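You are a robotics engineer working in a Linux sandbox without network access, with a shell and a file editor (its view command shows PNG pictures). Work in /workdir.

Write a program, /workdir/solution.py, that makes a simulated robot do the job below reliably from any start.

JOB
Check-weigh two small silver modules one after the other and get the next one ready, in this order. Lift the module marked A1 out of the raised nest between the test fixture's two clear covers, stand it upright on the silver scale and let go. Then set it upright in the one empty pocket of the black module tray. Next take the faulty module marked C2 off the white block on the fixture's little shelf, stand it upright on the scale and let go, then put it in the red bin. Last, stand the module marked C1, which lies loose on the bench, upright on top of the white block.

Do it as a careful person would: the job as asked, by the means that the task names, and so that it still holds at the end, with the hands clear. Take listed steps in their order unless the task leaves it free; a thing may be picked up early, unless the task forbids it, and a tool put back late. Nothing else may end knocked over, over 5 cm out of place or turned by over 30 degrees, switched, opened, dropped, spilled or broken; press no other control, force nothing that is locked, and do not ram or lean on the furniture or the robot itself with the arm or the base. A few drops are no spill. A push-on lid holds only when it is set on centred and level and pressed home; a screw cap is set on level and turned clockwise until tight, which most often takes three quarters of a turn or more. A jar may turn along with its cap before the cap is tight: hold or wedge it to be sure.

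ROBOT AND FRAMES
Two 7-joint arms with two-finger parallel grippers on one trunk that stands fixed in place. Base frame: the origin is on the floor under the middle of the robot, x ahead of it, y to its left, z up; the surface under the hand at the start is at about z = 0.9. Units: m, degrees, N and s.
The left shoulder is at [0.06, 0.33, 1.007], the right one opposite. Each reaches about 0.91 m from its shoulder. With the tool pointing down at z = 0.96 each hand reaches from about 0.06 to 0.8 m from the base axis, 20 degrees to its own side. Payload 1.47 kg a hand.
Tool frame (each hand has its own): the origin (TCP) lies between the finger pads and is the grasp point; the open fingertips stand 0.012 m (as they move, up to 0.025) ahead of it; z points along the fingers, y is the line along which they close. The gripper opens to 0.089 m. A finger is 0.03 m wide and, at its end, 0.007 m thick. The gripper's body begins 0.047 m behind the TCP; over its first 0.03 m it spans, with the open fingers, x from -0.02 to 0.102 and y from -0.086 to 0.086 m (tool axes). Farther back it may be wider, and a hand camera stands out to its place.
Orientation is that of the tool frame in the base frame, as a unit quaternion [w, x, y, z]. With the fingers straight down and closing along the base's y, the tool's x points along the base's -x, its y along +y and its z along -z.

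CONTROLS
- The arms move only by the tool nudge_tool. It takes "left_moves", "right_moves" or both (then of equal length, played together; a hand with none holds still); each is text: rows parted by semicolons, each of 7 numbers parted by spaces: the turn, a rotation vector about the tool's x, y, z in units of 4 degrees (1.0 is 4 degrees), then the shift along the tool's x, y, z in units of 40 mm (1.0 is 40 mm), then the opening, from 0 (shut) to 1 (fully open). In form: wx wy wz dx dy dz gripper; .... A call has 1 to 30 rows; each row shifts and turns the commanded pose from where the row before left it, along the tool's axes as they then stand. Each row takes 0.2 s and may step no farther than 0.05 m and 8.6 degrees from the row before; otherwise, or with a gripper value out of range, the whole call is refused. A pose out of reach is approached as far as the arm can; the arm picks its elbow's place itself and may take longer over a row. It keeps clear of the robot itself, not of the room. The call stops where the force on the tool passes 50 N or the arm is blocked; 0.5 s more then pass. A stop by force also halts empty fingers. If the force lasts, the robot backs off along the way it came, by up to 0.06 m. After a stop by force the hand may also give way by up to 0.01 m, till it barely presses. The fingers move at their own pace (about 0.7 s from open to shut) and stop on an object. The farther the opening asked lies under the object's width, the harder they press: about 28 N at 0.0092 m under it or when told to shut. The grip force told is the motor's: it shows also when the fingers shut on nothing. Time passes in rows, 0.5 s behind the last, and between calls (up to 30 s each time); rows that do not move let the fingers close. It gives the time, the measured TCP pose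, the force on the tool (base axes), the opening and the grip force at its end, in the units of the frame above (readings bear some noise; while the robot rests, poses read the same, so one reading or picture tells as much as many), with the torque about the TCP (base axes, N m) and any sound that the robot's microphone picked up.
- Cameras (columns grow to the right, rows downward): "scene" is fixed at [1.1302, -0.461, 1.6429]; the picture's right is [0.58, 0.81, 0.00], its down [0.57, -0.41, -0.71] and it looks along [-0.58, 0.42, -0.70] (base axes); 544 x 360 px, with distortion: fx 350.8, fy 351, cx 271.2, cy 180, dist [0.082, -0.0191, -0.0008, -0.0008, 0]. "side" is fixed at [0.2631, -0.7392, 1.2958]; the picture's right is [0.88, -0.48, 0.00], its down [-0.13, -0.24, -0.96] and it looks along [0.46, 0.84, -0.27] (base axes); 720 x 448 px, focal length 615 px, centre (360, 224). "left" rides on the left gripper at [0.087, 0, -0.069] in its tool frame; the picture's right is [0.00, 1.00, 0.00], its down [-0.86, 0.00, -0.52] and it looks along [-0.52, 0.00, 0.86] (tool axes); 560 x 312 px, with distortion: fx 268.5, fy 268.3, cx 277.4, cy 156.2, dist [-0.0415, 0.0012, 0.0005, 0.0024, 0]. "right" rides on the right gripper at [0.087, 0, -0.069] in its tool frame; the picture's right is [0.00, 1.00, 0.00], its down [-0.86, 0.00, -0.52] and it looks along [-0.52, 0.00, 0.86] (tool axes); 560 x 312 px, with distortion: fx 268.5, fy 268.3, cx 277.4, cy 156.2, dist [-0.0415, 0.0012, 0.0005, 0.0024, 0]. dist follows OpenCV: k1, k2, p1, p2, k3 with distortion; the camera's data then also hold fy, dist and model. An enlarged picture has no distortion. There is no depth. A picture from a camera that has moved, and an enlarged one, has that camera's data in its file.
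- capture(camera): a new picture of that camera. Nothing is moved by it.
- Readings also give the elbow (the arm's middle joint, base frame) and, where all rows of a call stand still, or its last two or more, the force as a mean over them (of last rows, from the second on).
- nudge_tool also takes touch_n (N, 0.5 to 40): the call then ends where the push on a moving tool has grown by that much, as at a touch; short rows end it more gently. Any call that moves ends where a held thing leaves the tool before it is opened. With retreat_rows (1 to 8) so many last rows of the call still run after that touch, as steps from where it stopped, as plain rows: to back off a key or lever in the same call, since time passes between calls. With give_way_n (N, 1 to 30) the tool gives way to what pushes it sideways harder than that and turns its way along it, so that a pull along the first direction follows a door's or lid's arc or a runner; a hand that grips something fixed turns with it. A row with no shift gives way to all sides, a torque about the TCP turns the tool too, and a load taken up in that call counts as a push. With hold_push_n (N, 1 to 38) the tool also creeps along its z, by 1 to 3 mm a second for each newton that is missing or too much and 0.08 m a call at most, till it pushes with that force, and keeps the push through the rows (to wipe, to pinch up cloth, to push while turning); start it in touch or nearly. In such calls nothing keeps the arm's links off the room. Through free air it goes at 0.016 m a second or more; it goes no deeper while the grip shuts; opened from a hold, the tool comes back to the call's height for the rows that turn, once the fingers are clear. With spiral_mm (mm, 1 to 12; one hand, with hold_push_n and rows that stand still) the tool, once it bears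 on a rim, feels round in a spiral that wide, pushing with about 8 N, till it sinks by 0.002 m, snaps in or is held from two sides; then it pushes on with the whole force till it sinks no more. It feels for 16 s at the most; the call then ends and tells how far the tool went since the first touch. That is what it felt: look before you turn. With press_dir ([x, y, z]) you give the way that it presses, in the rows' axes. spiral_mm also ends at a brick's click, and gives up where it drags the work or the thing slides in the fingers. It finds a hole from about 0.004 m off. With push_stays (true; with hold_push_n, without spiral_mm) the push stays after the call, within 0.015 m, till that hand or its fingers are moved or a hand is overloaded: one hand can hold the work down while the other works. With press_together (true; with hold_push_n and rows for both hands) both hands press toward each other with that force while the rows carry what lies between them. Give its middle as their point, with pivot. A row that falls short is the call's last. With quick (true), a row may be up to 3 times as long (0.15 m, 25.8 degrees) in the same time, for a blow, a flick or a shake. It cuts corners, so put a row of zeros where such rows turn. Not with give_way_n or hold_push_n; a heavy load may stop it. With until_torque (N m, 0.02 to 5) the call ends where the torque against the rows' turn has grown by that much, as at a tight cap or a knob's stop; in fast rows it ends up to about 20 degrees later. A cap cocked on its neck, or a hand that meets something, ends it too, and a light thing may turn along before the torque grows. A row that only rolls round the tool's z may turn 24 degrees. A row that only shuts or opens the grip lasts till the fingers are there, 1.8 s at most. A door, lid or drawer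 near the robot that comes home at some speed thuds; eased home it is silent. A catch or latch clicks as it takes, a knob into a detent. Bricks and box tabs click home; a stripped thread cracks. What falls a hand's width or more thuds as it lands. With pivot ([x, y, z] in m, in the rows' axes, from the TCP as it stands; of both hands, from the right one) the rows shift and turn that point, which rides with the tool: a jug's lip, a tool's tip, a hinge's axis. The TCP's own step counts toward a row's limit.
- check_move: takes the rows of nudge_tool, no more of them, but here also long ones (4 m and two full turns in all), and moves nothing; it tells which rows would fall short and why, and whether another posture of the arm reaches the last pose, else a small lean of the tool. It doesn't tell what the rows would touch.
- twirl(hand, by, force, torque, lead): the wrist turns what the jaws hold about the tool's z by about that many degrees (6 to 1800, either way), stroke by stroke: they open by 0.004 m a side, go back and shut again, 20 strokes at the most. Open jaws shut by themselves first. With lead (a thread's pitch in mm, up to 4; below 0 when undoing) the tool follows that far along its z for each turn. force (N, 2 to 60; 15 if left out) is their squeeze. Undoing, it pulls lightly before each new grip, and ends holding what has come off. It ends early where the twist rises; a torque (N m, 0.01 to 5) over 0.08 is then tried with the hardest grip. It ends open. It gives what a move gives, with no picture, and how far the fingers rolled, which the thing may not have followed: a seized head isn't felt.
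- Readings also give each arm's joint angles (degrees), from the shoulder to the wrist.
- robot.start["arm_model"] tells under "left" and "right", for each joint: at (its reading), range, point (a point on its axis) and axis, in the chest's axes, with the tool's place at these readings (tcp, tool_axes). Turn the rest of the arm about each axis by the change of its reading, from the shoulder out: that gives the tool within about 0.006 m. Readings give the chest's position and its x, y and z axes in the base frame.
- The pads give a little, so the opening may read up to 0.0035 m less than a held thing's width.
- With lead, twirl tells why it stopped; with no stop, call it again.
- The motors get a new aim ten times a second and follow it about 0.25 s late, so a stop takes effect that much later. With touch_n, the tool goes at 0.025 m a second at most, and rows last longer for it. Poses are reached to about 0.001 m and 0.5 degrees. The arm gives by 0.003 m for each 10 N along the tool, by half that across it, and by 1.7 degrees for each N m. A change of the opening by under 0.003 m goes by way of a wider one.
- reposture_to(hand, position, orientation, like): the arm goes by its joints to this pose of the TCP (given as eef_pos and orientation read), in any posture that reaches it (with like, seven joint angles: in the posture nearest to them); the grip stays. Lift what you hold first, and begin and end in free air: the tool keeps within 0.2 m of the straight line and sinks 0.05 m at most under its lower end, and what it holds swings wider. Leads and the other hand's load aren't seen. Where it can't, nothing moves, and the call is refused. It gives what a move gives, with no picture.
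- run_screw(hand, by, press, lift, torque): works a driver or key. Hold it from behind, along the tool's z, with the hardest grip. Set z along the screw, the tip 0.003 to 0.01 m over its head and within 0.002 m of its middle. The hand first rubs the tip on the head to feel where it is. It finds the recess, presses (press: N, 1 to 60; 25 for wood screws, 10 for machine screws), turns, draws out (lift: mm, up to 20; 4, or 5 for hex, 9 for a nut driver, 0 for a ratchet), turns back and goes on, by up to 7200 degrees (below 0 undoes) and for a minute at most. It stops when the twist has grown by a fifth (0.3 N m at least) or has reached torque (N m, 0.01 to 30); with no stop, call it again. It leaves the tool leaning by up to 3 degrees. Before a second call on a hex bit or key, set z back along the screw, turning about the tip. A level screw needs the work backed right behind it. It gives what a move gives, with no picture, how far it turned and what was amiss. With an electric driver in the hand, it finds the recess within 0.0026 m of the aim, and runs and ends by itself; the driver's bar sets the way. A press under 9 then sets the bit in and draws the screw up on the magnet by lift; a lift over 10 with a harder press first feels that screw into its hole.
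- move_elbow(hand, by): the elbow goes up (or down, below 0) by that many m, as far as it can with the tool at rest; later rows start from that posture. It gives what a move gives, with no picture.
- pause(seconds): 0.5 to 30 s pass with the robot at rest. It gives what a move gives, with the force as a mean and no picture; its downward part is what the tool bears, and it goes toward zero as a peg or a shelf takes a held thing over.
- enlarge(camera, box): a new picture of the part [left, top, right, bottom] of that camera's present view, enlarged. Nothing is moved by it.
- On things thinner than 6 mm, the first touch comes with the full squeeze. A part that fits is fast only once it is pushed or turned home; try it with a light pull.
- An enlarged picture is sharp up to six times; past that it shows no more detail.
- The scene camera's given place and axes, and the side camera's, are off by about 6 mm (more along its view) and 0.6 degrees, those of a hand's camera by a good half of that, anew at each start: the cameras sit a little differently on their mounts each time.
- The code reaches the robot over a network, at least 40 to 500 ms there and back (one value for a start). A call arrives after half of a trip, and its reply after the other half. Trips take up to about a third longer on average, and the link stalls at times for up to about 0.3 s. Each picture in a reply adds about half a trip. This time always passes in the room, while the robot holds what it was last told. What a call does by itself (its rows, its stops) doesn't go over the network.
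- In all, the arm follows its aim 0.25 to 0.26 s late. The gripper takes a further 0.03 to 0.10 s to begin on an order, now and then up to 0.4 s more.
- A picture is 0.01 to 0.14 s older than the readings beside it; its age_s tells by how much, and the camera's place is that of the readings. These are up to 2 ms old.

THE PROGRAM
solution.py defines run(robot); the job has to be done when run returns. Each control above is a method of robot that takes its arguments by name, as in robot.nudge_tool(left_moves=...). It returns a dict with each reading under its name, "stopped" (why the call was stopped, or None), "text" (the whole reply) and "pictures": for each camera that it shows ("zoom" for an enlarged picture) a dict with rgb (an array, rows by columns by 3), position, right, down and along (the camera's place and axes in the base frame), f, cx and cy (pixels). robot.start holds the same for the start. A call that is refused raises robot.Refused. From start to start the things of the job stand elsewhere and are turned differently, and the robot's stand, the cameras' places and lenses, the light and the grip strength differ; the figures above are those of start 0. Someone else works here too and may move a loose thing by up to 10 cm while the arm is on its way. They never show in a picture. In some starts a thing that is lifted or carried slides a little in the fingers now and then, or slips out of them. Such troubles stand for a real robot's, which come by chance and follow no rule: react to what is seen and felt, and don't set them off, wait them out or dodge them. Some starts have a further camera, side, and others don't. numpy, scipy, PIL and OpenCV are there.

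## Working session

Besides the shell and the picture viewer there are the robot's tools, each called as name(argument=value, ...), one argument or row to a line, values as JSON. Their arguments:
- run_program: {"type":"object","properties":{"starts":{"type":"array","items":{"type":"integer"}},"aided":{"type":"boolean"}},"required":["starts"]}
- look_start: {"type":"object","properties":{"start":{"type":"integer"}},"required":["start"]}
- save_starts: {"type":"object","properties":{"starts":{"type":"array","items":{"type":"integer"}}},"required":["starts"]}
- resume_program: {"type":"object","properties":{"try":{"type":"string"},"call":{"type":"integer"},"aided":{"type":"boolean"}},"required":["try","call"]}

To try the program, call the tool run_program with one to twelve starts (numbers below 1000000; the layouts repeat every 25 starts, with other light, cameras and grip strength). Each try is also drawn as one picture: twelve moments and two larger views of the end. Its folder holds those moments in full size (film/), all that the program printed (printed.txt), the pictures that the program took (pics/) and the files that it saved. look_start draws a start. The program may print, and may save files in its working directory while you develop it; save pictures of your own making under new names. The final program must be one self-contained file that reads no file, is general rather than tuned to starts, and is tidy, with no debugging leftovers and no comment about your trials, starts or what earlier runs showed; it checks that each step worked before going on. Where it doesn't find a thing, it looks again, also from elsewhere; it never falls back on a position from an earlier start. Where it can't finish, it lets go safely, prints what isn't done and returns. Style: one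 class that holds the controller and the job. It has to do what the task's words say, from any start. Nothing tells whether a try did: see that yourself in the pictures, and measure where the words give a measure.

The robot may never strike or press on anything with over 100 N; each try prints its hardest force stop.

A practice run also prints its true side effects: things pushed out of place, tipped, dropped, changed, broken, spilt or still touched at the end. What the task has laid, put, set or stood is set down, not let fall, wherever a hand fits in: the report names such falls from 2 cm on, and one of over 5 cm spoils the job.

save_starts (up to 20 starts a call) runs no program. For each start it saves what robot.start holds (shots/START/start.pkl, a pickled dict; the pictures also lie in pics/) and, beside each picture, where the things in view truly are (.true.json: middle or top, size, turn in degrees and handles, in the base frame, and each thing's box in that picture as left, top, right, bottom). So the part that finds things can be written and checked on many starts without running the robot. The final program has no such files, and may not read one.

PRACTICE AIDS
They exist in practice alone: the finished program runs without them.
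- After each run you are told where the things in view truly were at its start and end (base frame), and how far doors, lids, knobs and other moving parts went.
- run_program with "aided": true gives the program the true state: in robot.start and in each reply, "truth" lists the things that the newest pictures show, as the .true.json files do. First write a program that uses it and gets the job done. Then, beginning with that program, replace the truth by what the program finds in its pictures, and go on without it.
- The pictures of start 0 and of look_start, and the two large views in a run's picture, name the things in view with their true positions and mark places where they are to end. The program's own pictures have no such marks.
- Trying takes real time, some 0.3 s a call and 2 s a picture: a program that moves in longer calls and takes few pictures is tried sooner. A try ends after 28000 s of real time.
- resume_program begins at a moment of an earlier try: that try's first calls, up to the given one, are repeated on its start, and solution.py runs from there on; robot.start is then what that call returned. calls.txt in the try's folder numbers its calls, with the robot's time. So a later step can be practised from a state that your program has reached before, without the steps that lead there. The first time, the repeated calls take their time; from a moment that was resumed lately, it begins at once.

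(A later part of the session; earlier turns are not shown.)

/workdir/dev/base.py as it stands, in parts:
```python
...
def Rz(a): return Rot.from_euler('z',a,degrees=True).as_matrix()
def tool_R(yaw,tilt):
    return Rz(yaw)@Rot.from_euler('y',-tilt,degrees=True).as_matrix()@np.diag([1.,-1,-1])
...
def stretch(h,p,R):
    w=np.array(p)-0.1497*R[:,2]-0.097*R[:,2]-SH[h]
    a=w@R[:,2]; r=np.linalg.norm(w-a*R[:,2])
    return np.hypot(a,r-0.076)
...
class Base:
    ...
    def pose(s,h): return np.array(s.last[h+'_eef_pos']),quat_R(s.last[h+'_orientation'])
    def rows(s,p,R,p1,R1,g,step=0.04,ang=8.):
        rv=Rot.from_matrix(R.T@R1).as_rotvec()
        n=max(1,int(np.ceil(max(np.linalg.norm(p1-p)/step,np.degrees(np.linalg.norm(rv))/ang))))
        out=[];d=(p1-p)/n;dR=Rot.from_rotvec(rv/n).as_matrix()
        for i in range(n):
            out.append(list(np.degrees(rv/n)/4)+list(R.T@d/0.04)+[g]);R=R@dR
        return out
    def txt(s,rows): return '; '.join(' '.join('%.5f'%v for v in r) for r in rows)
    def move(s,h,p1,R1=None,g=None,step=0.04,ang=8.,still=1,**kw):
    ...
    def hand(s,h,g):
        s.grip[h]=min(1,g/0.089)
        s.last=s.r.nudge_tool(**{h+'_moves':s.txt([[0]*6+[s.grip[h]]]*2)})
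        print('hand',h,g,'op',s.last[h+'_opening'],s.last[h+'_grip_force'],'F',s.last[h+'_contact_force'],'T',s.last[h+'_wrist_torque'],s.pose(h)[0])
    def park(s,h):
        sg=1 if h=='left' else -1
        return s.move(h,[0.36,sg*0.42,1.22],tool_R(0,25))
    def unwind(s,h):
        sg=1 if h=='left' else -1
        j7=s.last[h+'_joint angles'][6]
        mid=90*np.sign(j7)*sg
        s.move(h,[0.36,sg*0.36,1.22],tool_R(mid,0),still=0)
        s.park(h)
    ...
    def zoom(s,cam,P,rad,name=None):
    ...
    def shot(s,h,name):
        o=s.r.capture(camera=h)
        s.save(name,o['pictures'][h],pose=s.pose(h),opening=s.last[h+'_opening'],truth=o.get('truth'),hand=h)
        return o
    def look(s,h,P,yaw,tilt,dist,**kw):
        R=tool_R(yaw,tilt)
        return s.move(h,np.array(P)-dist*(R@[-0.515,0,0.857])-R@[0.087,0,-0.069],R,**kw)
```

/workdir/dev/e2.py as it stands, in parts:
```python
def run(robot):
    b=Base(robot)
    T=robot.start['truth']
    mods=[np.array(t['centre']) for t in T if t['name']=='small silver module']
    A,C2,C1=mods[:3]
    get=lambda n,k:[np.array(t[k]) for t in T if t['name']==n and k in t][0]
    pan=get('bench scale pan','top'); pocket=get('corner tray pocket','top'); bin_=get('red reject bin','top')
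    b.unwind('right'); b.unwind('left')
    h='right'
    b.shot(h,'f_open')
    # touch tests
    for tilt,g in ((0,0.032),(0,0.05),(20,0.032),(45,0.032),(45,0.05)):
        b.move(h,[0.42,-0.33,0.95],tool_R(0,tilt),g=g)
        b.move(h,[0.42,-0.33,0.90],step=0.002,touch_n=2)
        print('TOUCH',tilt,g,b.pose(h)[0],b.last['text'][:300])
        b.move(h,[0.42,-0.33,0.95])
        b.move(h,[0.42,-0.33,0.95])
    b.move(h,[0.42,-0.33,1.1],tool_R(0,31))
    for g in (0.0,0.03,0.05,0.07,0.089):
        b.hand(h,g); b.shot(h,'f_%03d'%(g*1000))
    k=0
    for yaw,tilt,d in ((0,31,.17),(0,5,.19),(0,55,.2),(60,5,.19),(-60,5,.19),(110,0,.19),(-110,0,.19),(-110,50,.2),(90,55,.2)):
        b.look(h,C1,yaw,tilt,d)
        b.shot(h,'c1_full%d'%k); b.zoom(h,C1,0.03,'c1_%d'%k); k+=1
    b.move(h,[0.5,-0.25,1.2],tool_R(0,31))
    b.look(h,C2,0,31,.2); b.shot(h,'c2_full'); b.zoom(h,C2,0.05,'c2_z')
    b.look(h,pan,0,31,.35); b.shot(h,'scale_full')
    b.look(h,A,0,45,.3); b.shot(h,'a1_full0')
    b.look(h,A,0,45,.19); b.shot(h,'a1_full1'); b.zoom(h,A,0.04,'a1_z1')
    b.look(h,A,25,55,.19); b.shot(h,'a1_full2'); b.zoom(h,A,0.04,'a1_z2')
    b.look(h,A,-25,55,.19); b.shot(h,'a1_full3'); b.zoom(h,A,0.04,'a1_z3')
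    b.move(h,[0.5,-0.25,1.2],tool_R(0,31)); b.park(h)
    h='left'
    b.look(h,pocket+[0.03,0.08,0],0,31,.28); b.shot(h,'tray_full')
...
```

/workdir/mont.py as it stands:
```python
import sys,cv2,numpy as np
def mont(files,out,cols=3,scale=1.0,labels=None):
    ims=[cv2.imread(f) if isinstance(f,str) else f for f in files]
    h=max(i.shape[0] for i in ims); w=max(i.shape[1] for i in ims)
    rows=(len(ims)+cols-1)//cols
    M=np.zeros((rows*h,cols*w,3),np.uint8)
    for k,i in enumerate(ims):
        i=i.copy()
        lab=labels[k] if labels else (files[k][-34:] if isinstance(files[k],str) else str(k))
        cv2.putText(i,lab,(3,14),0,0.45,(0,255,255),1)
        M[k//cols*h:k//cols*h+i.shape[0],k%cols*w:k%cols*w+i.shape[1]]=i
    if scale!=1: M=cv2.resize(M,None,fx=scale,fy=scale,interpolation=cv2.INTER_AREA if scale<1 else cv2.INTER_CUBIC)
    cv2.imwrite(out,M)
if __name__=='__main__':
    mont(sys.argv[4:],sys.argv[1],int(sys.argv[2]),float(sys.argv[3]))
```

```bash
cd /workdir; cut -c1-230 runs/004_start21/printed.txt | grep -v '^left_\|^right_' | head -60
```

```text
move right [ 0.36 -0.36  1.22] err [ 0.6  1.2 -1.4] 0.3 stop None F [-0.8, -0.5, -1.2] op 0.0889 0.0 j [-16 -26   7  99   3 107  81] t 3.1 []
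move right [ 0.36 -0.42  1.22] err [ 1.  -1.3  0.7] 0.5 stop None F [-0.2, -0.1, 0.1] op 0.0889 0.1 j [  8 -47 -15 120  -9  81  -6] t 6.5 []
move left [0.36 0.36 1.22] err [-0.3 -0.2 -1. ] 0.3 stop None F [0.1, -0.4, -0.6] op 0.089 0.1 j [ 14 -27 -12  99  -6 107 -88] t 9.6 []
move left [0.36 0.42 1.22] err [1.5 0.1 0.4] 0.3 stop None F [-0.5, 0.6, -0.3] op 0.089 0.0 j [-13 -44  -5 120   4  81 -18] t 13.0 []
move right [ 0.42 -0.33  0.95] err [-0.7 -3.4 -0.3] 0.4 stop None F [0.1, -0.5, 0.9] op 0.0315 0.0 j [ 12 -21 -11 140  -5  60   4] t 15.9 []
move right [ 0.42 -0.33  0.9 ] err [-1.2  0.9 24.8] 0.1 stop stopped in row 15 (right hand): the force on the tool changed by as much as was asked; the commanded pose now lies on the row's line, as far along as the tool got F [0.4
TOUCH 0 0.032 [ 0.4188 -0.3291  0.9248] clock: 19.6
move right [ 0.42 -0.33  0.95] err [-0.1 -0.9  0.4] 0.1 stop None F [-1.2, 0.3, -0.5] op 0.0315 0.1 j [ 12 -21 -11 140  -5  60   4] t 20.8 []
move right [ 0.42 -0.33  0.95] err [-0.4  0.   0.2] 0.0 stop None F [0.3, 0.8, -0.6] op 0.0315 0.1 j [ 12 -21 -11 140  -5  60   4] t 21.9 []
move right [ 0.42 -0.33  0.95] err [0.6 0.4 0.2] 0.3 stop None F [-1.0, -0.6, 0.2] op 0.0497 0.0 j [ 12 -20 -11 140  -4  60   4] t 23.1 []
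move right [ 0.42 -0.33  0.9 ] err [ 0.4 -0.7 22.9] 0.0 stop stopped in row 16 (right hand): the force on the tool changed by as much as was asked; the commanded pose now lies on the row's line, as far along as the tool got F [-0.
TOUCH 0 0.05 [ 0.4204 -0.3307  0.9229] clock: 27.0
move right [ 0.42 -0.33  0.95] err [-0.3  0.4 -1.5] 0.0 stop None F [-0.7, -0.4, -0.1] op 0.0497 0.0 j [ 12 -20 -11 140  -4  60   4] t 28.2 []
move right [ 0.42 -0.33  0.95] err [0.  0.4 0.6] 0.1 stop None F [-0.3, 0.4, -1.4] op 0.0497 0.0 j [ 12 -20 -11 140  -4  60   4] t 29.4 []
move right [ 0.42 -0.33  0.95] err [-0.1  0.6  0.1] 0.5 stop None F [0.6, -0.1, -0.3] op 0.0316 0.1 j [  9 -36  -9 158  -9  38   6] t 30.9 []
move right [ 0.42 -0.33  0.9 ] err [-1.4  0.9 28.5] 0.1 stop stopped in row 13 (right hand): the force on the tool changed by as much as was asked; the commanded pose now lies on the row's line, as far along as the tool got F [0.3
TOUCH 20 0.032 [ 0.4186 -0.3291  0.9285] clock: 34.3
move right [ 0.42 -0.33  0.95] err [ 0.1 -1.1  0. ] 0.1 stop None F [1.1, 0.1, 0.2] op 0.0316 0.1 j [  9 -35  -9 158  -9  38   6] t 35.5 []
move right [ 0.42 -0.33  0.95] err [0.2 1.1 0.7] 0.0 stop None F [0.4, 0.2, -0.4] op 0.0316 0.0 j [  9 -35  -9 158  -9  38   6] t 36.6 []
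move right [ 0.42 -0.33  0.95] err [ 0.1  0.1 -0.9] 0.3 stop None F [0.1, -0.2, -0.6] op 0.0316 0.0 j [  0 -44  -5 178 -14   1  10] t 38.4 []
move right [ 0.42 -0.33  0.9 ] err [ 0.6 -0.2 28.2] 0.0 stop stopped in row 13 (right hand): the force on the tool changed by as much as was asked; the commanded pose now lies on the row's line, as far along as the tool got F [0.0
TOUCH 45 0.032 [ 0.4206 -0.3302  0.9282] clock: 41.7
move right [ 0.42 -0.33  0.95] err [ 1.1 -1.   0.5] 0.1 stop None F [0.5, 0.1, 1.1] op 0.0316 0.1 j [  0 -44  -6 178 -14   2   9] t 42.9 []
move right [ 0.42 -0.33  0.95] err [0.7 0.4 0.3] 0.1 stop None F [0.2, 1.0, 0.2] op 0.0316 0.0 j [  0 -44  -5 178 -14   2  10] t 44.0 []
move right [ 0.42 -0.33  0.95] err [-0.9 -0.2 -0.2] 0.4 stop None F [-0.3, 0.4, -0.4] op 0.0496 0.1 j [  0 -45  -6 179 -14   1   9] t 45.2 []
move right [ 0.42 -0.33  0.9 ] err [-3.   0.2 26.8] 0.1 stop stopped in row 14 (right hand): the force on the tool changed by as much as was asked; the commanded pose now lies on the row's line, as far along as the tool got F [0.1
TOUCH 45 0.05 [ 0.417  -0.3298  0.9268] clock: 48.7
move right [ 0.42 -0.33  0.95] err [-0.1  0.8  0.4] 0.1 stop None F [-0.1, -0.3, -1.3] op 0.0496 0.0 j [  0 -45  -5 178 -14   1  10] t 49.8 []
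move right [ 0.42 -0.33  0.95] err [ 0.3 -0.2 -0.5] 0.0 stop None F [-0.1, 0.4, 0.4] op 0.0496 0.0 j [  0 -44  -6 178 -14   0   9] t 51.0 []
move right [ 0.42 -0.33  1.1 ] err [-3.7  1.1  0.3] 0.2 stop None F [0.3, -0.3, -0.6] op 0.0496 0.1 j [  8 -49  -6 146  -8  52   7] t 52.8 []
hand right 0.0 op 0.0 22.0 F [0.2, -0.4, 0.8] T [-0.04, 0.02, -0.02] [ 0.4163 -0.3289  1.1001]
hand right 0.03 op 0.0304 0.1 F [-0.8, -0.5, -0.3] T [0.01, 0.0, 0.02] [ 0.4163 -0.329   1.1001]
hand right 0.05 op 0.05 0.1 F [1.0, -0.6, 0.4] T [-0.04, -0.02, -0.01] [ 0.4163 -0.3289  1.1001]
hand right 0.07 op 0.0698 0.0 F [-0.2, -0.3, -0.1] T [-0.02, -0.02, 0.01] [ 0.4163 -0.329   1.1001]
hand right 0.089 op 0.089 0.1 F [-0.4, 1.1, 0.8] T [0.01, 0.01, 0.01] [ 0.4163 -0.329   1.1001]
move right [ 0.503 -0.22   0.98 ] err [ 7.3 -0.5  3.4] 0.5 stop None F [-0.7, 0.8, -0.3] op 0.089 0.1 j [  6 -19   9 146 -12  24  25] t 64.3 []
move right [ 0.5446 -0.22    1.0084] err [-2.7 -2.  -2.5] 0.2 stop None F [-0.7, -0.2, 1.0] op 0.089 0.1 j [  9  -1   4 112  -1  63  14] t 66.8 []
move right [ 0.4673 -0.22    0.9858] err [ 0.  -0.1  0.2] 0.3 stop None F [0.5, -0.9, 0.0] op 0.089 0.1 j [-20 -38  35 168 -25 -11  47] t 69.8 []
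move right [ 0.5433 -0.2177  1.0084] err [-0.7  2.9 -1.6] 0.3 stop None F [-0.6, -0.4, 0.9] op 0.089 0.0 j [ 49   1 -38 110   5  66 -50] t 73.5 []
move right [ 0.5433 -0.2223  1.0084] err [ 0.3 -1.2  1.6] 0.2 stop None F [-0.8, -0.1, -0.8] op 0.089 0.0 j [ 47   3 -34 107  -3  69  75] t 78.4 []
move right [ 0.5383 -0.2098  1.0078] err [ 0.3  1.3 -0.5] 0.4 stop None F [0.4, 0.7, 0.2] op 0.089 0.1 j [ 39   3 -26 107   2  70 -97] t 84.5 []
move right [ 0.5383 -0.2302  1.0078] err [-0.6  2.2 -1.6] 12.4 stop None F [0.4, -0.7, -0.1] op 0.089 0.0 j [ -39   94  131  100  -85  131 -176] t 91.2 []
move right [ 0.5653 -0.156   0.9921] err [-27.  -69.9  13.5] 49.7 stop None F [0.8, 1.2, 0.8] op 0.089 0.0 j [ -33   97  136   98  -91  139 -175] t 92.9 []
move right [ 0.542  -0.2947  0.9858] err [-2.5 40.2 21.1] 92.7 stop stopped in row 9 (right hand): the arm was blocked (forearm on something outside); the commanded pose is now the measured one F [-0.1, -0.3, 0.3] op 0.089 0.1 j [
move right [ 0.5  -0.25  1.2 ] err [  39.1   -2.8 -183. ] 173.4 stop stopped in row 3 (right hand): the arm was blocked; the commanded pose is now the measured one F [0.6, -0.3, 0.6] op 0.089 0.1 j [ -34  100  142   81  -75  136 -
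move right [ 0.61  -0.08   1.083] err [ -70.1 -164.8  -56.9] 168.3 stop stopped in row 3 (right hand): the arm was blocked (forearm on something outside); the commanded pose is now the measured one F [0.0, -0.8, 0.1] op 0.089 0.1 
move right [ 0.471 -0.05   1.164] err [  67.4 -188.3 -131. ] 165.7 stop stopped in row 2 (right hand): the arm was blocked; the commanded pose is now the measured one F [-0.7, -0.3, 1.0] op 0.089 0.1 j [ -35  100  142   84  -73  1
move right [ 0.7627 -0.229   1.1407] err [-212.9   -6.8  -98.3] 155.4 stop stopped in row 3 (right hand): the arm was blocked; the commanded pose is now the measured one F [-0.1, 0.6, 0.5] op 0.089 0.1 j [ -36  100  142   84  -73 
move right [ 0.7893 -0.229   1.034 ] err [-233.6   -4.2   13.8] 151.5 stop stopped in row 2 (right hand): the arm was blocked (forearm on something outside); the commanded pose is now the measured one F [-0.5, 0.8, 0.4] op 0.089 0
Traceback (most recent call last):
  File "solution.py", line 102, in run
    b.look(h,A,0,45,.19); b.shot(h,'a1_full1'); b.zoom(h,A,0.04,'a1_z1')
                                                ~~~~~~^^^^^^^^^^^^^^^^^^
  File "solution.py", line 63, in zoom
    o=s.r.enlarge(camera=cam,box=box)
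```

```bash
cd /workdir; python3 - <<'E'
s=open('dev/base.py').read()
a=s.index("    def rows("); b=s.index("    def txt(")
s=s[:a]+'''    def rows(s,p,R,p1,R1,g,step=0.04,ang=8.,side=0):
        F=np.diag([1.,-1,-1])
        e0,e1=[Rot.from_matrix(M@F).as_euler('ZYX',degrees=True) for M in (R,R1)]
        if abs(e0[0])>170: e0[0]=np.sign(e1[0])*abs(e0[0]) if np.sign(e1[0])==np.sign(e0[0]) else e0[0]+360*np.sign(e1[0])
        n=max(1,int(np.ceil(max(np.linalg.norm(p1-p)/step,np.linalg.norm(e1-e0)/ang))))
        out=[];d=(p1-p)/n
        for i in range(n):
            Rn=Rot.from_euler('ZYX',e0+(e1-e0)*(i+1)/n,degrees=True).as_matrix()@F
            out.append(list(Rot.from_matrix(R.T@Rn).as_rotvec(degrees=True)/4)+list(R.T@d/0.04)+[g]);R=Rn
        return out
'''+s[b:]
open('dev/base.py','w').write(s)
s=open('dev/e2.py').read()
a=s.index("    b.shot(h,'f_open')"); b=s.index("    b.move(h,[0.5,-0.25,1.2],tool_R(0,31))\n    b.look(h,C2")
s=s[:a]+'''    k=7
    for yaw,tilt,d in ((-90,50,.22),(-45,45,.21),(45,45,.21),(75,50,.22)):
        b.look(h,C1,yaw,tilt,d)
        b.shot(h,'c1_full%d'%k); b.zoom(h,C1,0.03,'c1_%d'%k); k+=1
'''+s[b:]
open('dev/e2.py','w').write(s)
E
cat dev/base.py dev/e2.py > solution.py
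```

```text
(no output)
```

run_program(
  starts=[21],
  aided=true,
)

```text
start 21: the program ran to its end; ended at 61 s after 41 calls; force stops 0; side effects: none; picture: runs/005_start21/film.png
truly, at the start (base frame, m): small silver module middle [0.848, -0.229, 0.96], turned 90.0 degrees; bench scale pan top [0.51, -0.05, 0.918], turned -90.0 degrees; corner tray pocket top [0.632, 0.117, 0.904], turned -90.0 degrees; small silver module middle [0.649, -0.08, 0.987], turned 90.0 degrees; red reject bin top [0.425, 0.3, 0.902], turned 140.0 degrees; small silver module middle [0.542, -0.22, 0.914], turned 90.0 degrees; white setting block middle [0.649, -0.08, 0.964], turned 90.0 degrees; bench scale tare button middle [0.406, -0.105, 0.919], slid to -0.0 (shut 0.0, open 0.002); bench scale middle [0.492, -0.05, 0.909], turned -90.0 degrees; red reject bin middle [0.425, 0.3, 0.927], turned 140.0 degrees
truly, at the end (base frame, m): small silver module middle [0.848, -0.229, 0.96], turned 90.0 degrees; bench scale pan top [0.51, -0.05, 0.918], turned -90.0 degrees; corner tray pocket top [0.632, 0.117, 0.904], turned -90.0 degrees; small silver module middle [0.649, -0.08, 0.987], turned 90.0 degrees; red reject bin top [0.425, 0.3, 0.902], turned 140.0 degrees; small silver module middle [0.542, -0.22, 0.914], turned 90.0 degrees; white setting block middle [0.649, -0.08, 0.964], turned 90.0 degrees; red reject bin middle [0.425, 0.3, 0.927], turned 140.0 degrees; small silver module middle [0.632, 0.283, 0.918], turned -92.0 degrees; small silver module middle [0.632, 0.228, 0.918], turned -90.0 degrees; small silver module middle [0.632, 0.173, 0.918], turned -88.0 degrees; black module tray middle [0.662, 0.2, 0.906], turned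 -90.0 degrees; small silver module middle [0.692, 0.283, 0.918], turned -93.0 degrees; small silver module middle [0.692, 0.228, 0.918], turned -91.0 degrees; small silver module middle [0.692, 0.173, 0.918], turned -89.0 degrees; small silver module middle [0.692, 0.118, 0.918], turned -87.0 degrees
truly, parts that move: bench scale tare button slides from 0 (shut) to 2 (open) mm: -0 at the start, -0 to -0 on the way, -0 at the end; right clamp bar turns from -3 (shut) to 90 (open) degrees: -1 at the start, -1 to -1 on the way, -1 at the end; right clamp lever turns from 0 (shut) to 59 (open) degrees: -0 at the start, -0 to -0 on the way, -0 at the end; insulation test cover turns from 0 (shut) to 100 (open) degrees: -0 at the start, -0 to -0 on the way, -0 at the end; programming cover turns from 0 (shut) to 100 (open) degrees: -0 at the start, -0 to -0 on the way, -0 at the end; insulation test pin bed slides from 0 (shut) to 2 (open) mm: -0 at the start, -0 to -0 on the way, -0 at the end; test probe slides from 0 (shut) to 12 (open) mm: -0 at the start, -0 to -0 on the way, -0 at the end; left clamp lever turns from 0 (shut) to 59 (open) degrees: -0 at the start, -0 to -0 on the way, -0 at the end
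j [ 14 -27 -12  99  -6 107 -88] t 9.6 []
move left [0.36 0.42 1.22] err [ 1.8 -0.2  1.4] 0.3 stop None F [0.1, -0.3, -0.1] op 0.089 0.0 j [-13 -44  -5 120   4  81 -18] t 13.0 []
move right [ 0.542  -0.1453  1.011 ] err [-1.  -0.8 -0.6] 0.2 stop None F [-0.5, -0.2, 0.1] op 0.0889 0.0 j [  6  41  53  74 -61 122 141] t 16.4 []
move right [ 0.4971 -0.1751  1.0074] err [-2.3  0.2  0.7] 0.3 stop None F [1.1, 0.8, -0.5] op 0.0889 0.1 j [-27 -18  60 130 -36  54  98] t 19.2 []
move right [ 0.4971 -0.2649  1.0074] err [1.8 0.8 0.6] 0.3 stop None F [0.4, 0.3, -0.2] op 0.0889 0.1 j [ 60 -47 -60 150 -18  23 -33] t 23.3 []
move right [ 0.5227 -0.2921  1.011 ] err [-0.2  0.  -1.4] 0.4 stop None F [0.3, 0.0, -0.3] op 0.0889 0.1 j [ 81 -62 -78 128 -17  52 -64] t 25.7 []
move right [ 0.5  -0.25  1.2 ] err [-2.3 -2.1 -0.9] 0.4 stop None F [0.1, 0.5, -0.2] op 0.0889 0.1 j [ 37 -29 -17 116 -20  63  25] t 29.4 []
move right [ 0.61  -0.08   1.083] err [ 0.9 -1.3 -1.7] 0.3 stop None F [-0.7, -0.6, 0.1] op 0.0889 0.1 j [ 40   4 -12 104 -19  46  38] t 31.7 []
move right [ 0.471 -0.05   1.164] err [-0.5  4.   4.1] 0.4 stop None F [0.3, -0.4, -0.5] op 0.0889 0.1 j [ 45 -14  -2 108 -24  64  50] t 34.4 []
move right [ 0.7627 -0.229   1.1407] err [ 3.  -0.4 -1.5] 0.5 stop None F [0.5, -0.9, 0.0] op 0.0889 0.0 j [ 28  18 -22  87   0  32  10] t 37.7 []
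move right [ 0.7893 -0.229   1.034 ] err [-0.4 -0.9 -0.3] 0.2 stop None F [-0.4, 0.4, 0.2] op 0.0889 0.1 j [ 25  26 -19  94   2  17   9] t 39.6 []
move right [ 0.784  -0.2589  1.0227] err [1.  0.8 1.1] 0.4 stop None F [-0.1, -0.6, 0.5] op 0.0889 0.1 j [-27  28  39 100  30   6 -53] t 42.3 []
move right [ 0.784  -0.1991  1.0227] err [-1.4 -0.3 -0.7] 0.4 stop None F [-0.3, -0.2, -0.2] op 0.0889 0.0 j [ 67  54 -70  92  24  20  34] t 45.4 []
move right [ 0.5  -0.25  1.2 ] err [ 1.4 -3.1  2.4] 0.2 stop None F [-0.1, -0.3, 0.2] op 0.0889 0.1 j [ 137   36 -143  114   26   66  -10] t 48.9 []
move right [ 0.36 -0.42  1.22] err [-3.5  3.5  2.5] 0.3 stop None F [0.7, -0.1, -0.7] op 0.0889 0.1 j [ 132   46 -169  119   23   87  -36] t 51.0 []
move left [0.623 0.197 1.08 ] err [-1.1 -1.  -1.4] 0.2 stop None F [0.0, -0.1, -0.5] op 0.089 0.0 j [-12  -2  27 113 -10  40  22] t 54.8 []
move left [0.593 0.117 1.   ] err [ 0.1  0.6 -2.1] 0.1 stop None F [-0.3, 0.3, -1.2] op 0.089 0.0 j [ -7   2  31 120 -26  32  43] t 56.6 []
move left [0.386 0.3   1.098] err [-0.5  0.   0.6] 0.1 stop None F [0.8, 0.3, -0.5] op 0.089 0.0 j [  0 -56   5 149   2  55   4] t 60.3 []
```

```bash
cd /workdir; mkdir -p d21; cp runs/004_start21/*.pkl d21/; rm d21/c1_[678].pkl d21/c1_full[678].pkl; cp runs/005_start21/*.pkl d21/; ls d21; cat > pm.py <<'E'
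import sys,pickle,cv2
from mont import mont
ims=[cv2.cvtColor(pickle.load(open(f,'rb'))['rgb'],cv2.COLOR_RGB2BGR) for f in sys.argv[4:]]
mont(ims,sys.argv[1],int(sys.argv[2]),float(sys.argv[3]),labels=sys.argv[4:])
E
python3 pm.py v/a.png 3 1 d21/c1_{0,1,2,3,4,5,7,8,9,10}.pkl d21/c2_z.pkl d21/tray_z.pkl d21/a1_z{1,2,3}.pkl
```

```text
a1_full0.pkl
a1_full1.pkl
a1_full2.pkl
a1_full3.pkl
a1_z1.pkl
a1_z2.pkl
a1_z3.pkl
bin_full.pkl
c1_0.pkl
c1_1.pkl
c1_10.pkl
c1_2.pkl
c1_3.pkl
c1_4.pkl
c1_5.pkl
c1_7.pkl
c1_8.pkl
c1_9.pkl
c1_full0.pkl
c1_full1.pkl
c1_full10.pkl
c1_full2.pkl
c1_full3.pkl
c1_full4.pkl
c1_full5.pkl
c1_full7.pkl
c1_full8.pkl
c1_full9.pkl
c2_full.pkl
c2_z.pkl
f_000.pkl
f_030.pkl
f_050.pkl
f_070.pkl
f_089.pkl
f_open.pkl
scale_full.pkl
tray_full.pkl
tray_z.pkl
```

View /workdir/v/a.png

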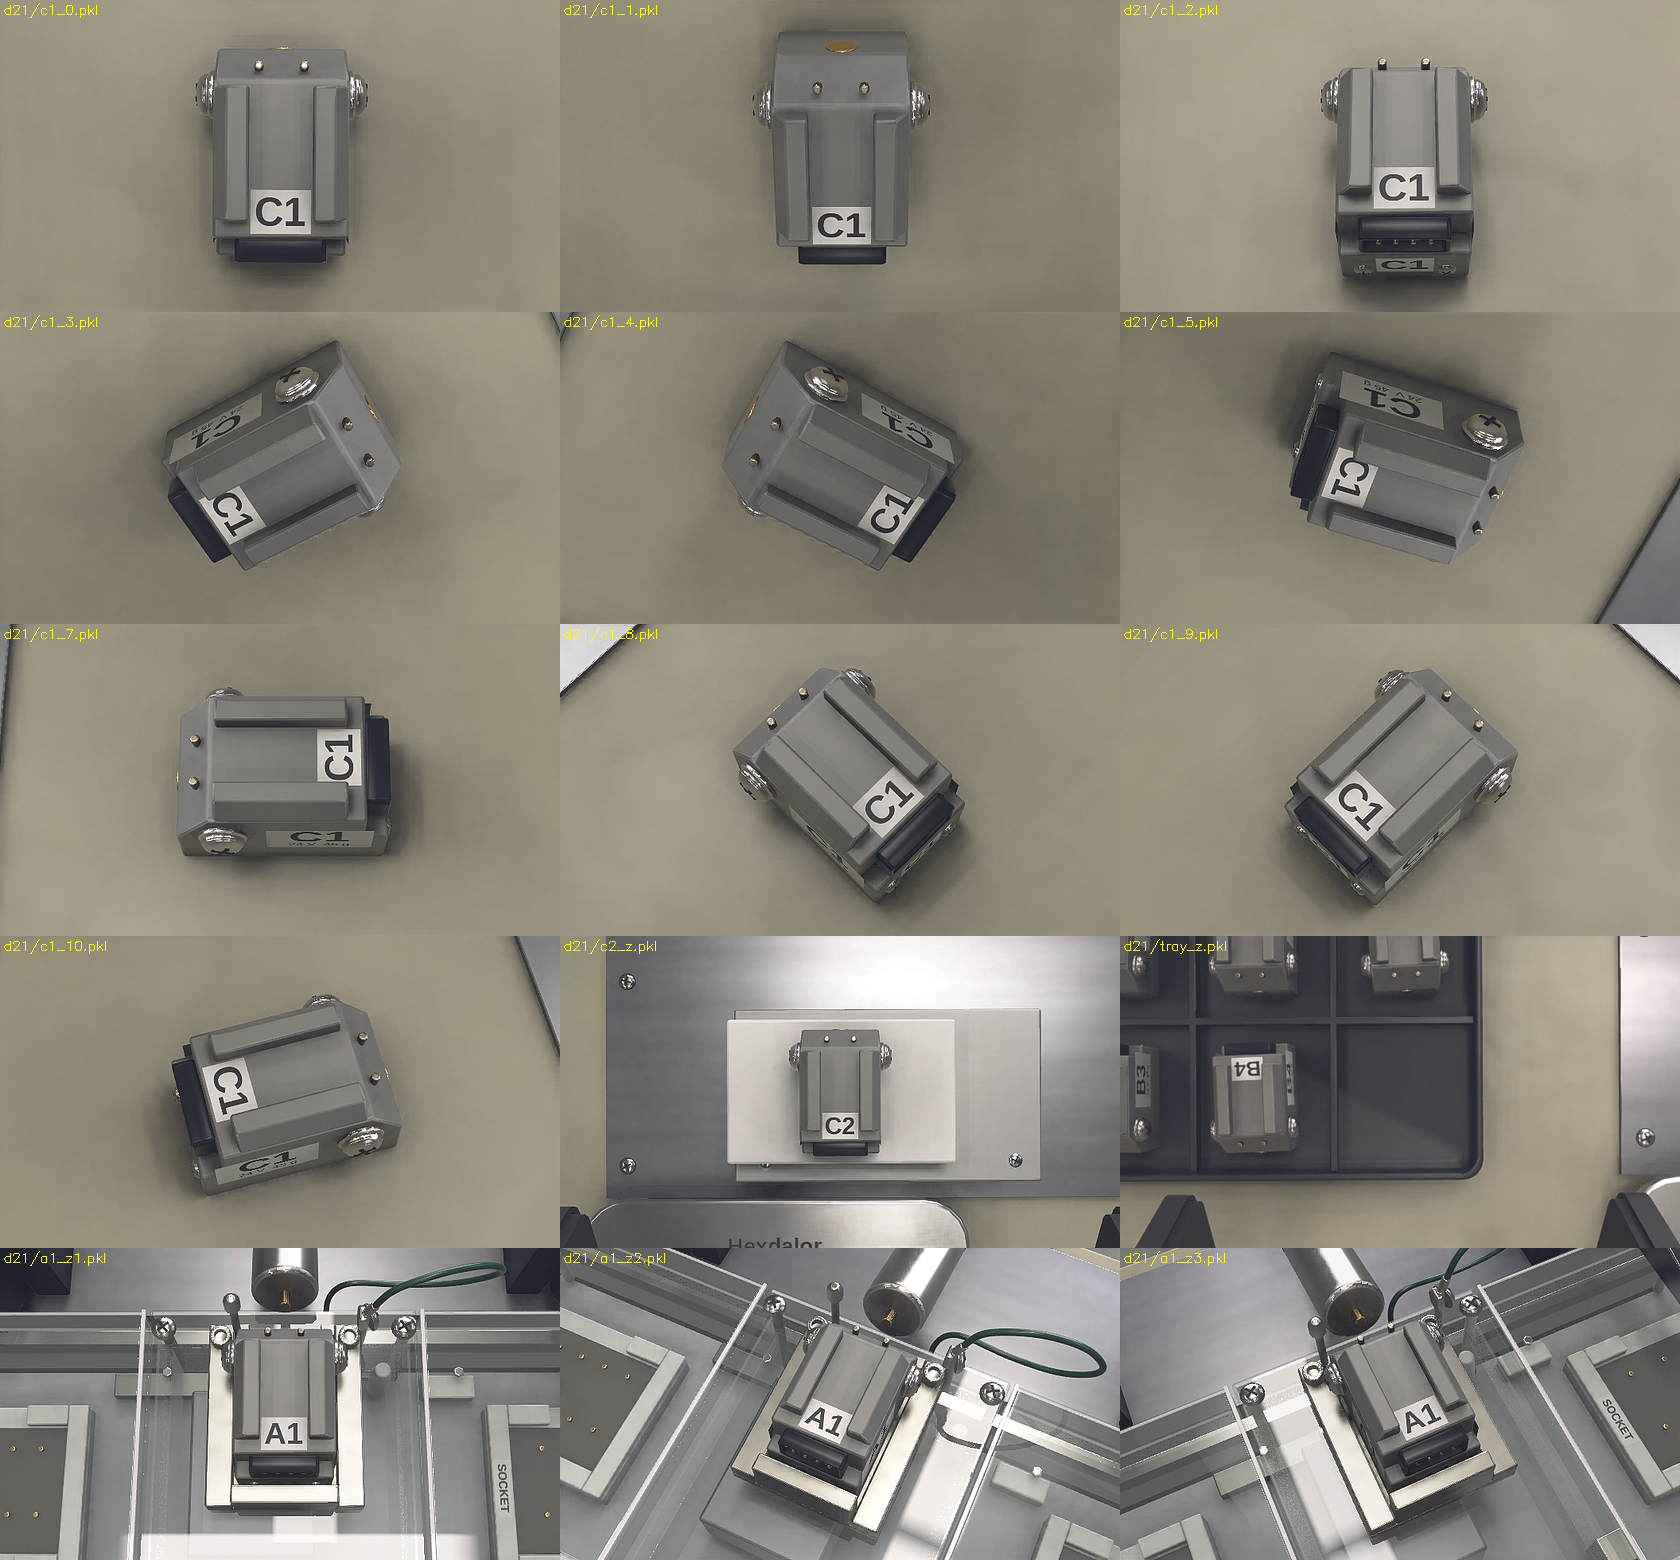

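```bash
cd /workdir; cat > dev/e3.py <<'E'
class Aided(Base):
    def truth(s,h='scene'):
        s.T=s.r.capture(camera=h)['truth']; return s.T
    def mods(s): return [t for t in s.T if t['name']=='small silver module']
    def get(s,n,k): return [t for t in s.T if t['name']==n and k in t][0]
    def tilt_for(s,h,pts,lo=10):
        for t in range(lo,60,2):
            if all(stretch(h,p,tool_R(y,t))<0.632 for p,y in pts): return t
        return 60
    def inhand(s,h,i,tag):
        s.truth(h); m=s.mods()[i]; p,R=s.pose(h)
        print('   INHAND',tag,np.round(R.T@(np.array(m['centre'])-p)*1000,1),m['centre'],m['yaw'],m['tilt'],'op',s.last[h+'_opening'],s.last[h+'_grip_force'],'t',s.last['clock'])
        return m
    def transfer(s,h,i,dst,tag,zs=1.06):
        s.truth(); m=s.mods()[i]; c=np.array(m['centre'])
        yaw=(m['yaw']-90+90)%180-90
        D,dyaw=dst()
        tilt=s.tilt_for(h,[(c+[0,0,.03],yaw),(D+[0,0,.06],dyaw)])
        print('TRANSFER',tag,h,c,m['yaw'],m['tilt'],'->',D,'tilt',tilt)
        R=tool_R(yaw,tilt)
        def tcp(c,yaw):
            R=tool_R(yaw,tilt)
            corner=c+Rz(yaw)@[-0.010-0.008*max(0,1-tilt/40),0,-0.007]
            return corner-R@[-0.015,0,0.0248]
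        p=tcp(c,yaw)
        s.move(h,[p[0]-0.02,p[1],zs+0.02],R,g=0.05)
        s.truth(h); m=s.mods()[i]; c2=np.array(m['centre'])
        if np.linalg.norm(c2-c)>0.002: print('   MOVED',c,c2,m)
        c=c2; yaw=(m['yaw']-90+90)%180-90; R=tool_R(yaw,tilt); p=tcp(c,yaw)
        s.move(h,p+[0,0,0.04],R); s.move(h,p+[0,0,0.035],R)
        s.move(h,p,R,step=0.005,touch_n=5)
        s.hand(h,0)
        s.inhand(h,i,'grip')
        s.move(h,p+[0,0,0.03],R,step=0.008)
        s.inhand(h,i,'lift')
        s.move(h,[p[0]-0.02,p[1],zs],R)
        D2,dyaw=dst()
        q=tcp(D+[0,0,0.014],dyaw)
        s.move(h,[q[0],q[1],zs],tool_R(dyaw,tilt))
        m=s.inhand(h,i,'carry')
        s.shot(h,'hold_'+tag)
        D2,dyaw=dst()
        if np.linalg.norm(D2-D)>0.002: print('   DEST MOVED',D,D2)
        q=tcp(D2+[0,0,0.014],dyaw)
        if s.last[h+'_opening']<0.015: print('   LOST',m); return False
        s.move(h,q+[0,0,0.006],tool_R(dyaw,tilt),step=0.02)
        s.inhand(h,i,'low')
        s.move(h,q-[0,0,0.008],tool_R(dyaw,tilt),step=0.001,touch_n=3)
        s.hand(h,0.042)
        s.move(h,[q[0],q[1],zs],tool_R(dyaw,tilt),step=0.02)
        m=s.inhand(h,i,'after')
        return True
def run(robot):
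    b=Aided(robot); b.verbose=False
    b.unwind('right'); b.unwind('left')
    pan=lambda:(np.array(b.get('bench scale pan','top')['top'])-[0.02,0,0],0)
    pocket=lambda:(np.array(b.get('corner tray pocket','top')['top']),0)
    bin_=lambda:(np.array(b.get('red reject bin','top')['top']),0)
    block=lambda:(np.array(b.get('white setting block','centre')['centre'])+[0,0,0.009],0)
    for h,i,d,tag in (('right',0,pan,'A1s'),('left',0,pocket,'A1t'),('right',1,pan,'C2s'),('left',1,bin_,'C2b'),('right',2,block,'C1b')):
        if not b.transfer(h,i,d,tag): 
            robot.capture(camera='side')
        b.park(h); print('PARK',h,b.last[h+'_joint angles'])
E
cat dev/base.py dev/e3.py > solution.py
```

```text
(no output)
```

run_program(
  starts=[1],
  aided=true,
)

```text
start 1: the program ran to its end; ended at 183 s after 104 calls; force stops 0; side effects: none; picture: runs/006_start1/film.png
truly, at the start (base frame, m): small silver module middle [0.898, -0.279, 0.96], turned 90.0 degrees; bench scale pan top [0.564, -0.1, 0.918], turned -90.0 degrees; corner tray pocket top [0.686, 0.067, 0.904], turned -90.0 degrees; small silver module middle [0.699, -0.13, 0.987], turned 90.0 degrees; red reject bin top [0.436, 0.215, 0.902], turned 86.0 degrees; small silver module middle [0.596, -0.27, 0.914], turned 90.0 degrees; white setting block middle [0.699, -0.13, 0.964], turned 90.0 degrees; bench scale tare button middle [0.46, -0.155, 0.919], slid to -0.0 (shut 0.0, open 0.002); red reject bin middle [0.436, 0.215, 0.927], turned 86.0 degrees; bench scale middle [0.546, -0.1, 0.909], turned -90.0 degrees
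truly, at the end (base frame, m): small silver module middle [0.52, -0.04, 0.932], turned 89.0 degrees; bench scale pan top [0.564, -0.1, 0.918], turned -90.0 degrees; corner tray pocket top [0.686, 0.067, 0.904], turned -90.0 degrees; small silver module middle [0.433, 0.214, 0.918], turned 91.0 degrees; red reject bin top [0.436, 0.215, 0.902], turned 86.0 degrees; small silver module middle [0.698, -0.131, 0.987], turned 91.0 degrees; white setting block middle [0.699, -0.13, 0.964], turned 90.0 degrees; red reject bin middle [0.436, 0.215, 0.927], turned 86.0 degrees; bench scale tare button middle [0.46, -0.155, 0.919], slid to -0.0 (shut 0.0, open 0.002)
truly, parts that move: bench scale tare button slides from 0 (shut) to 2 (open) mm: -0 at the start, -0 to -0 on the way, -0 at the end; test probe slides from 0 (shut) to 12 (open) mm: -0 at the start, -0 to -0 on the way, -0 at the end; insulation test cover turns from 0 (shut) to 100 (open) degrees: -0 at the start, -0 to -0 on the way, -0 at the end; programming cover turns from 0 (shut) to 100 (open) degrees: -0 at the start, -0 to -0 on the way, -0 at the end; left clamp bar turns from -3 (shut) to 90 (open) degrees: -1.7 at the start, -1.7 to -1.7 on the way, -1.7 at the end; insulation test pin bed slides from 0 (shut) to 2 (open) mm: -0 at the start, -0 to -0 on the way, -0 at the end; programming pin bed slides from 0 (shut) to 2 (open) mm: -0 at the start, -0 to -0 on the way, -0 at the end; right clamp lever turns from 0 (shut) to 59 (open) degrees: -0 at the start, -0 to -0 on the way, -0 at the end
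ed pose now lies on the row's line, as far along as the tool got F [-1.1, -0.6, 1.0] op 0.0319 27.4 j [ 71   9 -46 115   2  50  25] t 103.8 []
hand right 0.042 op 0.042 0.1 F [-0.5, -0.5, 0.4] T [-0.03, 0.02, -0.03] [ 0.5392 -0.1005  0.9519]
   INHAND after [-16.4   0.5 127.7] [0.545, -0.1, 0.932] 90.0 0 op 0.042 0.0 t 107.8
PARK right [51.5, -61.5, -26.3, 117.3, -36.8, 95.8, 22.0]
TRANSFER C2b left [ 0.545 -0.1    0.932] 90.0 0 -> [0.436 0.215 0.902] tilt 10
hand left 0 op 0.0321 28.6 F [0.0, 0.5, 0.6] T [-0.02, -0.02, -0.01] [ 0.541  -0.099   0.9532]
   INHAND grip [-0.7  0.2 21.4] [0.544, -0.099, 0.932] 91.0 0 op 0.0321 28.6 t 125.3
   INHAND lift [ 0.1  0.1 21.4] [0.544, -0.101, 0.961] 91.0 1 op 0.0321 28.1 t 128.0
   INHAND carry [ 0.   0.9 21.4] [0.437, 0.216, 1.038] 91.0 1 op 0.0321 28.1 t 133.5
   INHAND low [ 0.2  0.  21.7] [0.434, 0.216, 0.921] 91.0 0 op 0.0321 27.2 t 137.4
move left [0.4305 0.215  0.928 ] err [-1.  -0.8 11. ] 0.5 stop stopped in row 8 (left hand): the force on the tool changed by as much as was asked; the commanded pose now lies on the row's line, as far along as the tool got F [0.7, -0.3, 0.3] op 0.0321 28.2 j [-36 -33  51 144  29  52  -5] t 140.7 []
hand left 0.042 op 0.0419 0.0 F [-0.3, -0.4, 0.2] T [0.0, -0.01, 0.03] [0.4297 0.2143 0.9391]
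   INHAND after [-21.   -0.7 139.7] [0.433, 0.214, 0.918] 91.0 0 op 0.0419 0.0 t 144.8
PARK left [-36.5, -44.1, 5.7, 118.7, 16.9, 83.7, -30.4]
TRANSFER C1b right [ 0.596 -0.27   0.914] 90.0 0 -> [ 0.699 -0.13   0.973] tilt 10
hand right 0 op 0.032 27.6 F [0.0, 0.0, -0.2] T [0.0, 0.0, -0.02] [ 0.5918 -0.2688  0.933 ]
   INHAND grip [ 0.8  0.2 19.4] [0.596, -0.269, 0.914] 91.0 0 op 0.032 27.6 t 160.2
   INHAND lift [ 0.5 -0.1 20. ] [0.594, -0.271, 0.944] 91.0 0 op 0.032 28.1 t 163.0
   INHAND carry [ 0.7  0.2 19.9] [0.698, -0.129, 1.04] 91.0 0 op 0.032 28.3 t 167.9
   INHAND low [ 0.7  0.  20.2] [0.697, -0.13, 0.993] 91.0 0 op 0.032 27.6 t 171.2
move right [ 0.6935 -0.13    0.999 ] err [ 0.3 -0.4  7.2] 0.0 stop stopped in row 10 (right hand): the force on the tool changed by as much as was asked; the commanded pose now lies on the row's line, as far along as the tool got F [-0.4, 0.4, 0.3] op 0.032 27.9 j [ 165  -44 -122   68  -42   78   37] t 175.0 []
hand right 0.042 op 0.0419 0.0 F [-0.3, 0.2, 0.2] T [-0.02, -0.02, -0.02] [ 0.6938 -0.1305  1.0062]
   INHAND after [-7.1  0.6 72.1] [0.698, -0.131, 0.987] 91.0 0 op 0.0419 0.1 t 178.4
PARK right [55.6, -62.5, -26.6, 116.3, -38.9, 97.8, 23.7]
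```

```bash
cd /workdir; cut -c1-250 runs/006_start1/printed.txt | sed 's/the force on the tool changed.*as the tool got/TOUCH/' | head -32; python3 pm.py v/a.png 3 1 runs/006_start1/hold_*.pkl
```

```text
TRANSFER A1s right [ 0.898 -0.279  0.96 ] 90.0 0 -> [ 0.544 -0.1    0.918] tilt 42
hand right 0 op 0.0252 28.0 F [0.3, 0.6, 0.2] T [0.02, -0.03, 0.04] [ 0.8825 -0.2807  0.9818]
   INHAND grip [-3.1  0.2 26.6] [0.898, -0.281, 0.96] 90.0 1 op 0.0252 28.0 t 26.8
   INHAND lift [-2.4  0.6 26.1] [0.897, -0.279, 0.99] 90.0 1 op 0.0252 27.7 t 29.5
   INHAND carry [-2.3 -0.1 26.3] [0.545, -0.101, 1.041] 90.0 1 op 0.0252 27.7 t 35.0
   INHAND low [-2.9 -0.  25.8] [0.543, -0.099, 0.937] 90.0 1 op 0.0252 28.0 t 38.8
move right [ 0.5286 -0.1     0.9455] err [1.3 0.6 7.8] 0.3 stop stopped in row 8 (right hand): TOUCH F [0.0, 0.7, 1.1] op 0.0
hand right 0.042 op 0.0425 0.2 F [1.0, 0.5, -0.2] T [-0.01, 0.0, 0.0] [ 0.5292 -0.1003  0.9534]
   INHAND after [-73.2   1.4 105.7] [0.545, -0.1, 0.932] 90.0 0 op 0.0425 0.0 t 46.2
PARK right [42.7, -57.2, -25.4, 117.1, -30.9, 91.5, 16.0]
TRANSFER A1t left [ 0.545 -0.1    0.932] 90.0 0 -> [0.686 0.067 0.904] tilt 10
hand left 0 op 0.0 20.3 F [-0.7, -0.2, 0.3] T [0.01, 0.02, 0.02] [ 0.5387 -0.0998  0.9507]
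   INHAND grip [-21.4 -59.8  15.5] [0.52, -0.04, 0.932] 89.0 0 op 0.0 20.3 t 63.5
   INHAND lift [-28.8 -59.6  45.7] [0.52, -0.04, 0.932] 89.0 0 op 0.0 20.5 t 66.2
   INHAND carry [-183.   108.5   96.8] [0.52, -0.04, 0.932] 89.0 0 op 0.0 20.1 t 71.2
   LOST {'name': 'small silver module', 'centre': [0.52, -0.04, 0.932], 'size': [0.032, 0.04, 0.028], 'yaw': 89.0, 'tilt': 0, 'foot_top_z': [0.918, 0.945]}
PARK left [-36.2, -43.8, 5.6, 118.5, 16.6, 83.8, -30.2]
TRANSFER C2s right [ 0.699 -0.13   0.987] 90.0 0 -> [ 0.544 -0.1    0.918] tilt 10
hand right 0 op 0.0319 27.9 F [0.2, 0.2, 1.5] T [0.02, -0.01, -0.05] [ 0.6936 -0.1295  1.0073]
   INHAND grip [ 1.9 -0.6 20.9] [0.699, -0.129, 0.987] 90.0 0 op 0.0319 27.9 t 89.6
   INHAND lift [ 2.1 -0.5 20.9] [0.699, -0.128, 1.017] 90.0 0 op 0.0319 28.2 t 92.3
   INHAND carry [ 1.6 -0.1 21. ] [0.544, -0.098, 1.04] 90.0 1 op 0.0319 27.9 t 96.4
   INHAND low [ 2.1  0.3 20.7] [0.545, -0.101, 0.937] 90.0 1 op 0.0319 27.6 t 100.2
move right [ 0.5385 -0.1     0.944 ] err [ 0.6 -0.5  7.9] 0.2 stop stopped in row 9 (right hand): TOUCH F [-1.1, -0.6, 1.0] o
hand right 0.042 op 0.042 0.1 F [-0.5, -0.5, 0.4] T [-0.03, 0.02, -0.03] [ 0.5392 -0.1005  0.9519]
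   INHAND after [-16.4   0.5 127.7] [0.545, -0.1, 0.932] 90.0 0 op 0.042 0.0 t 107.8
PARK right [51.5, -61.5, -26.3, 117.3, -36.8, 95.8, 22.0]
TRANSFER C2b left [ 0.545 -0.1    0.932] 90.0 0 -> [0.436 0.215 0.902] tilt 10
hand left 0 op 0.0321 28.6 F [0.0, 0.5, 0.6] T [-0.02, -0.02, -0.01] [ 0.541  -0.099   0.9532]
   INHAND grip [-0.7  0.2 21.4] [0.544, -0.099, 0.932] 91.0 0 op 0.0321 28.6 t 125.3
   INHAND lift [ 0.1  0.1 21.4] [0.544, -0.101, 0.961] 91.0 1 op 0.0321 28.1 t 128.0
   INHAND carry [ 0.   0.9 21.4] [0.437, 0.216, 1.038] 91.0 1 op 0.0321 28.1 t 133.5
```

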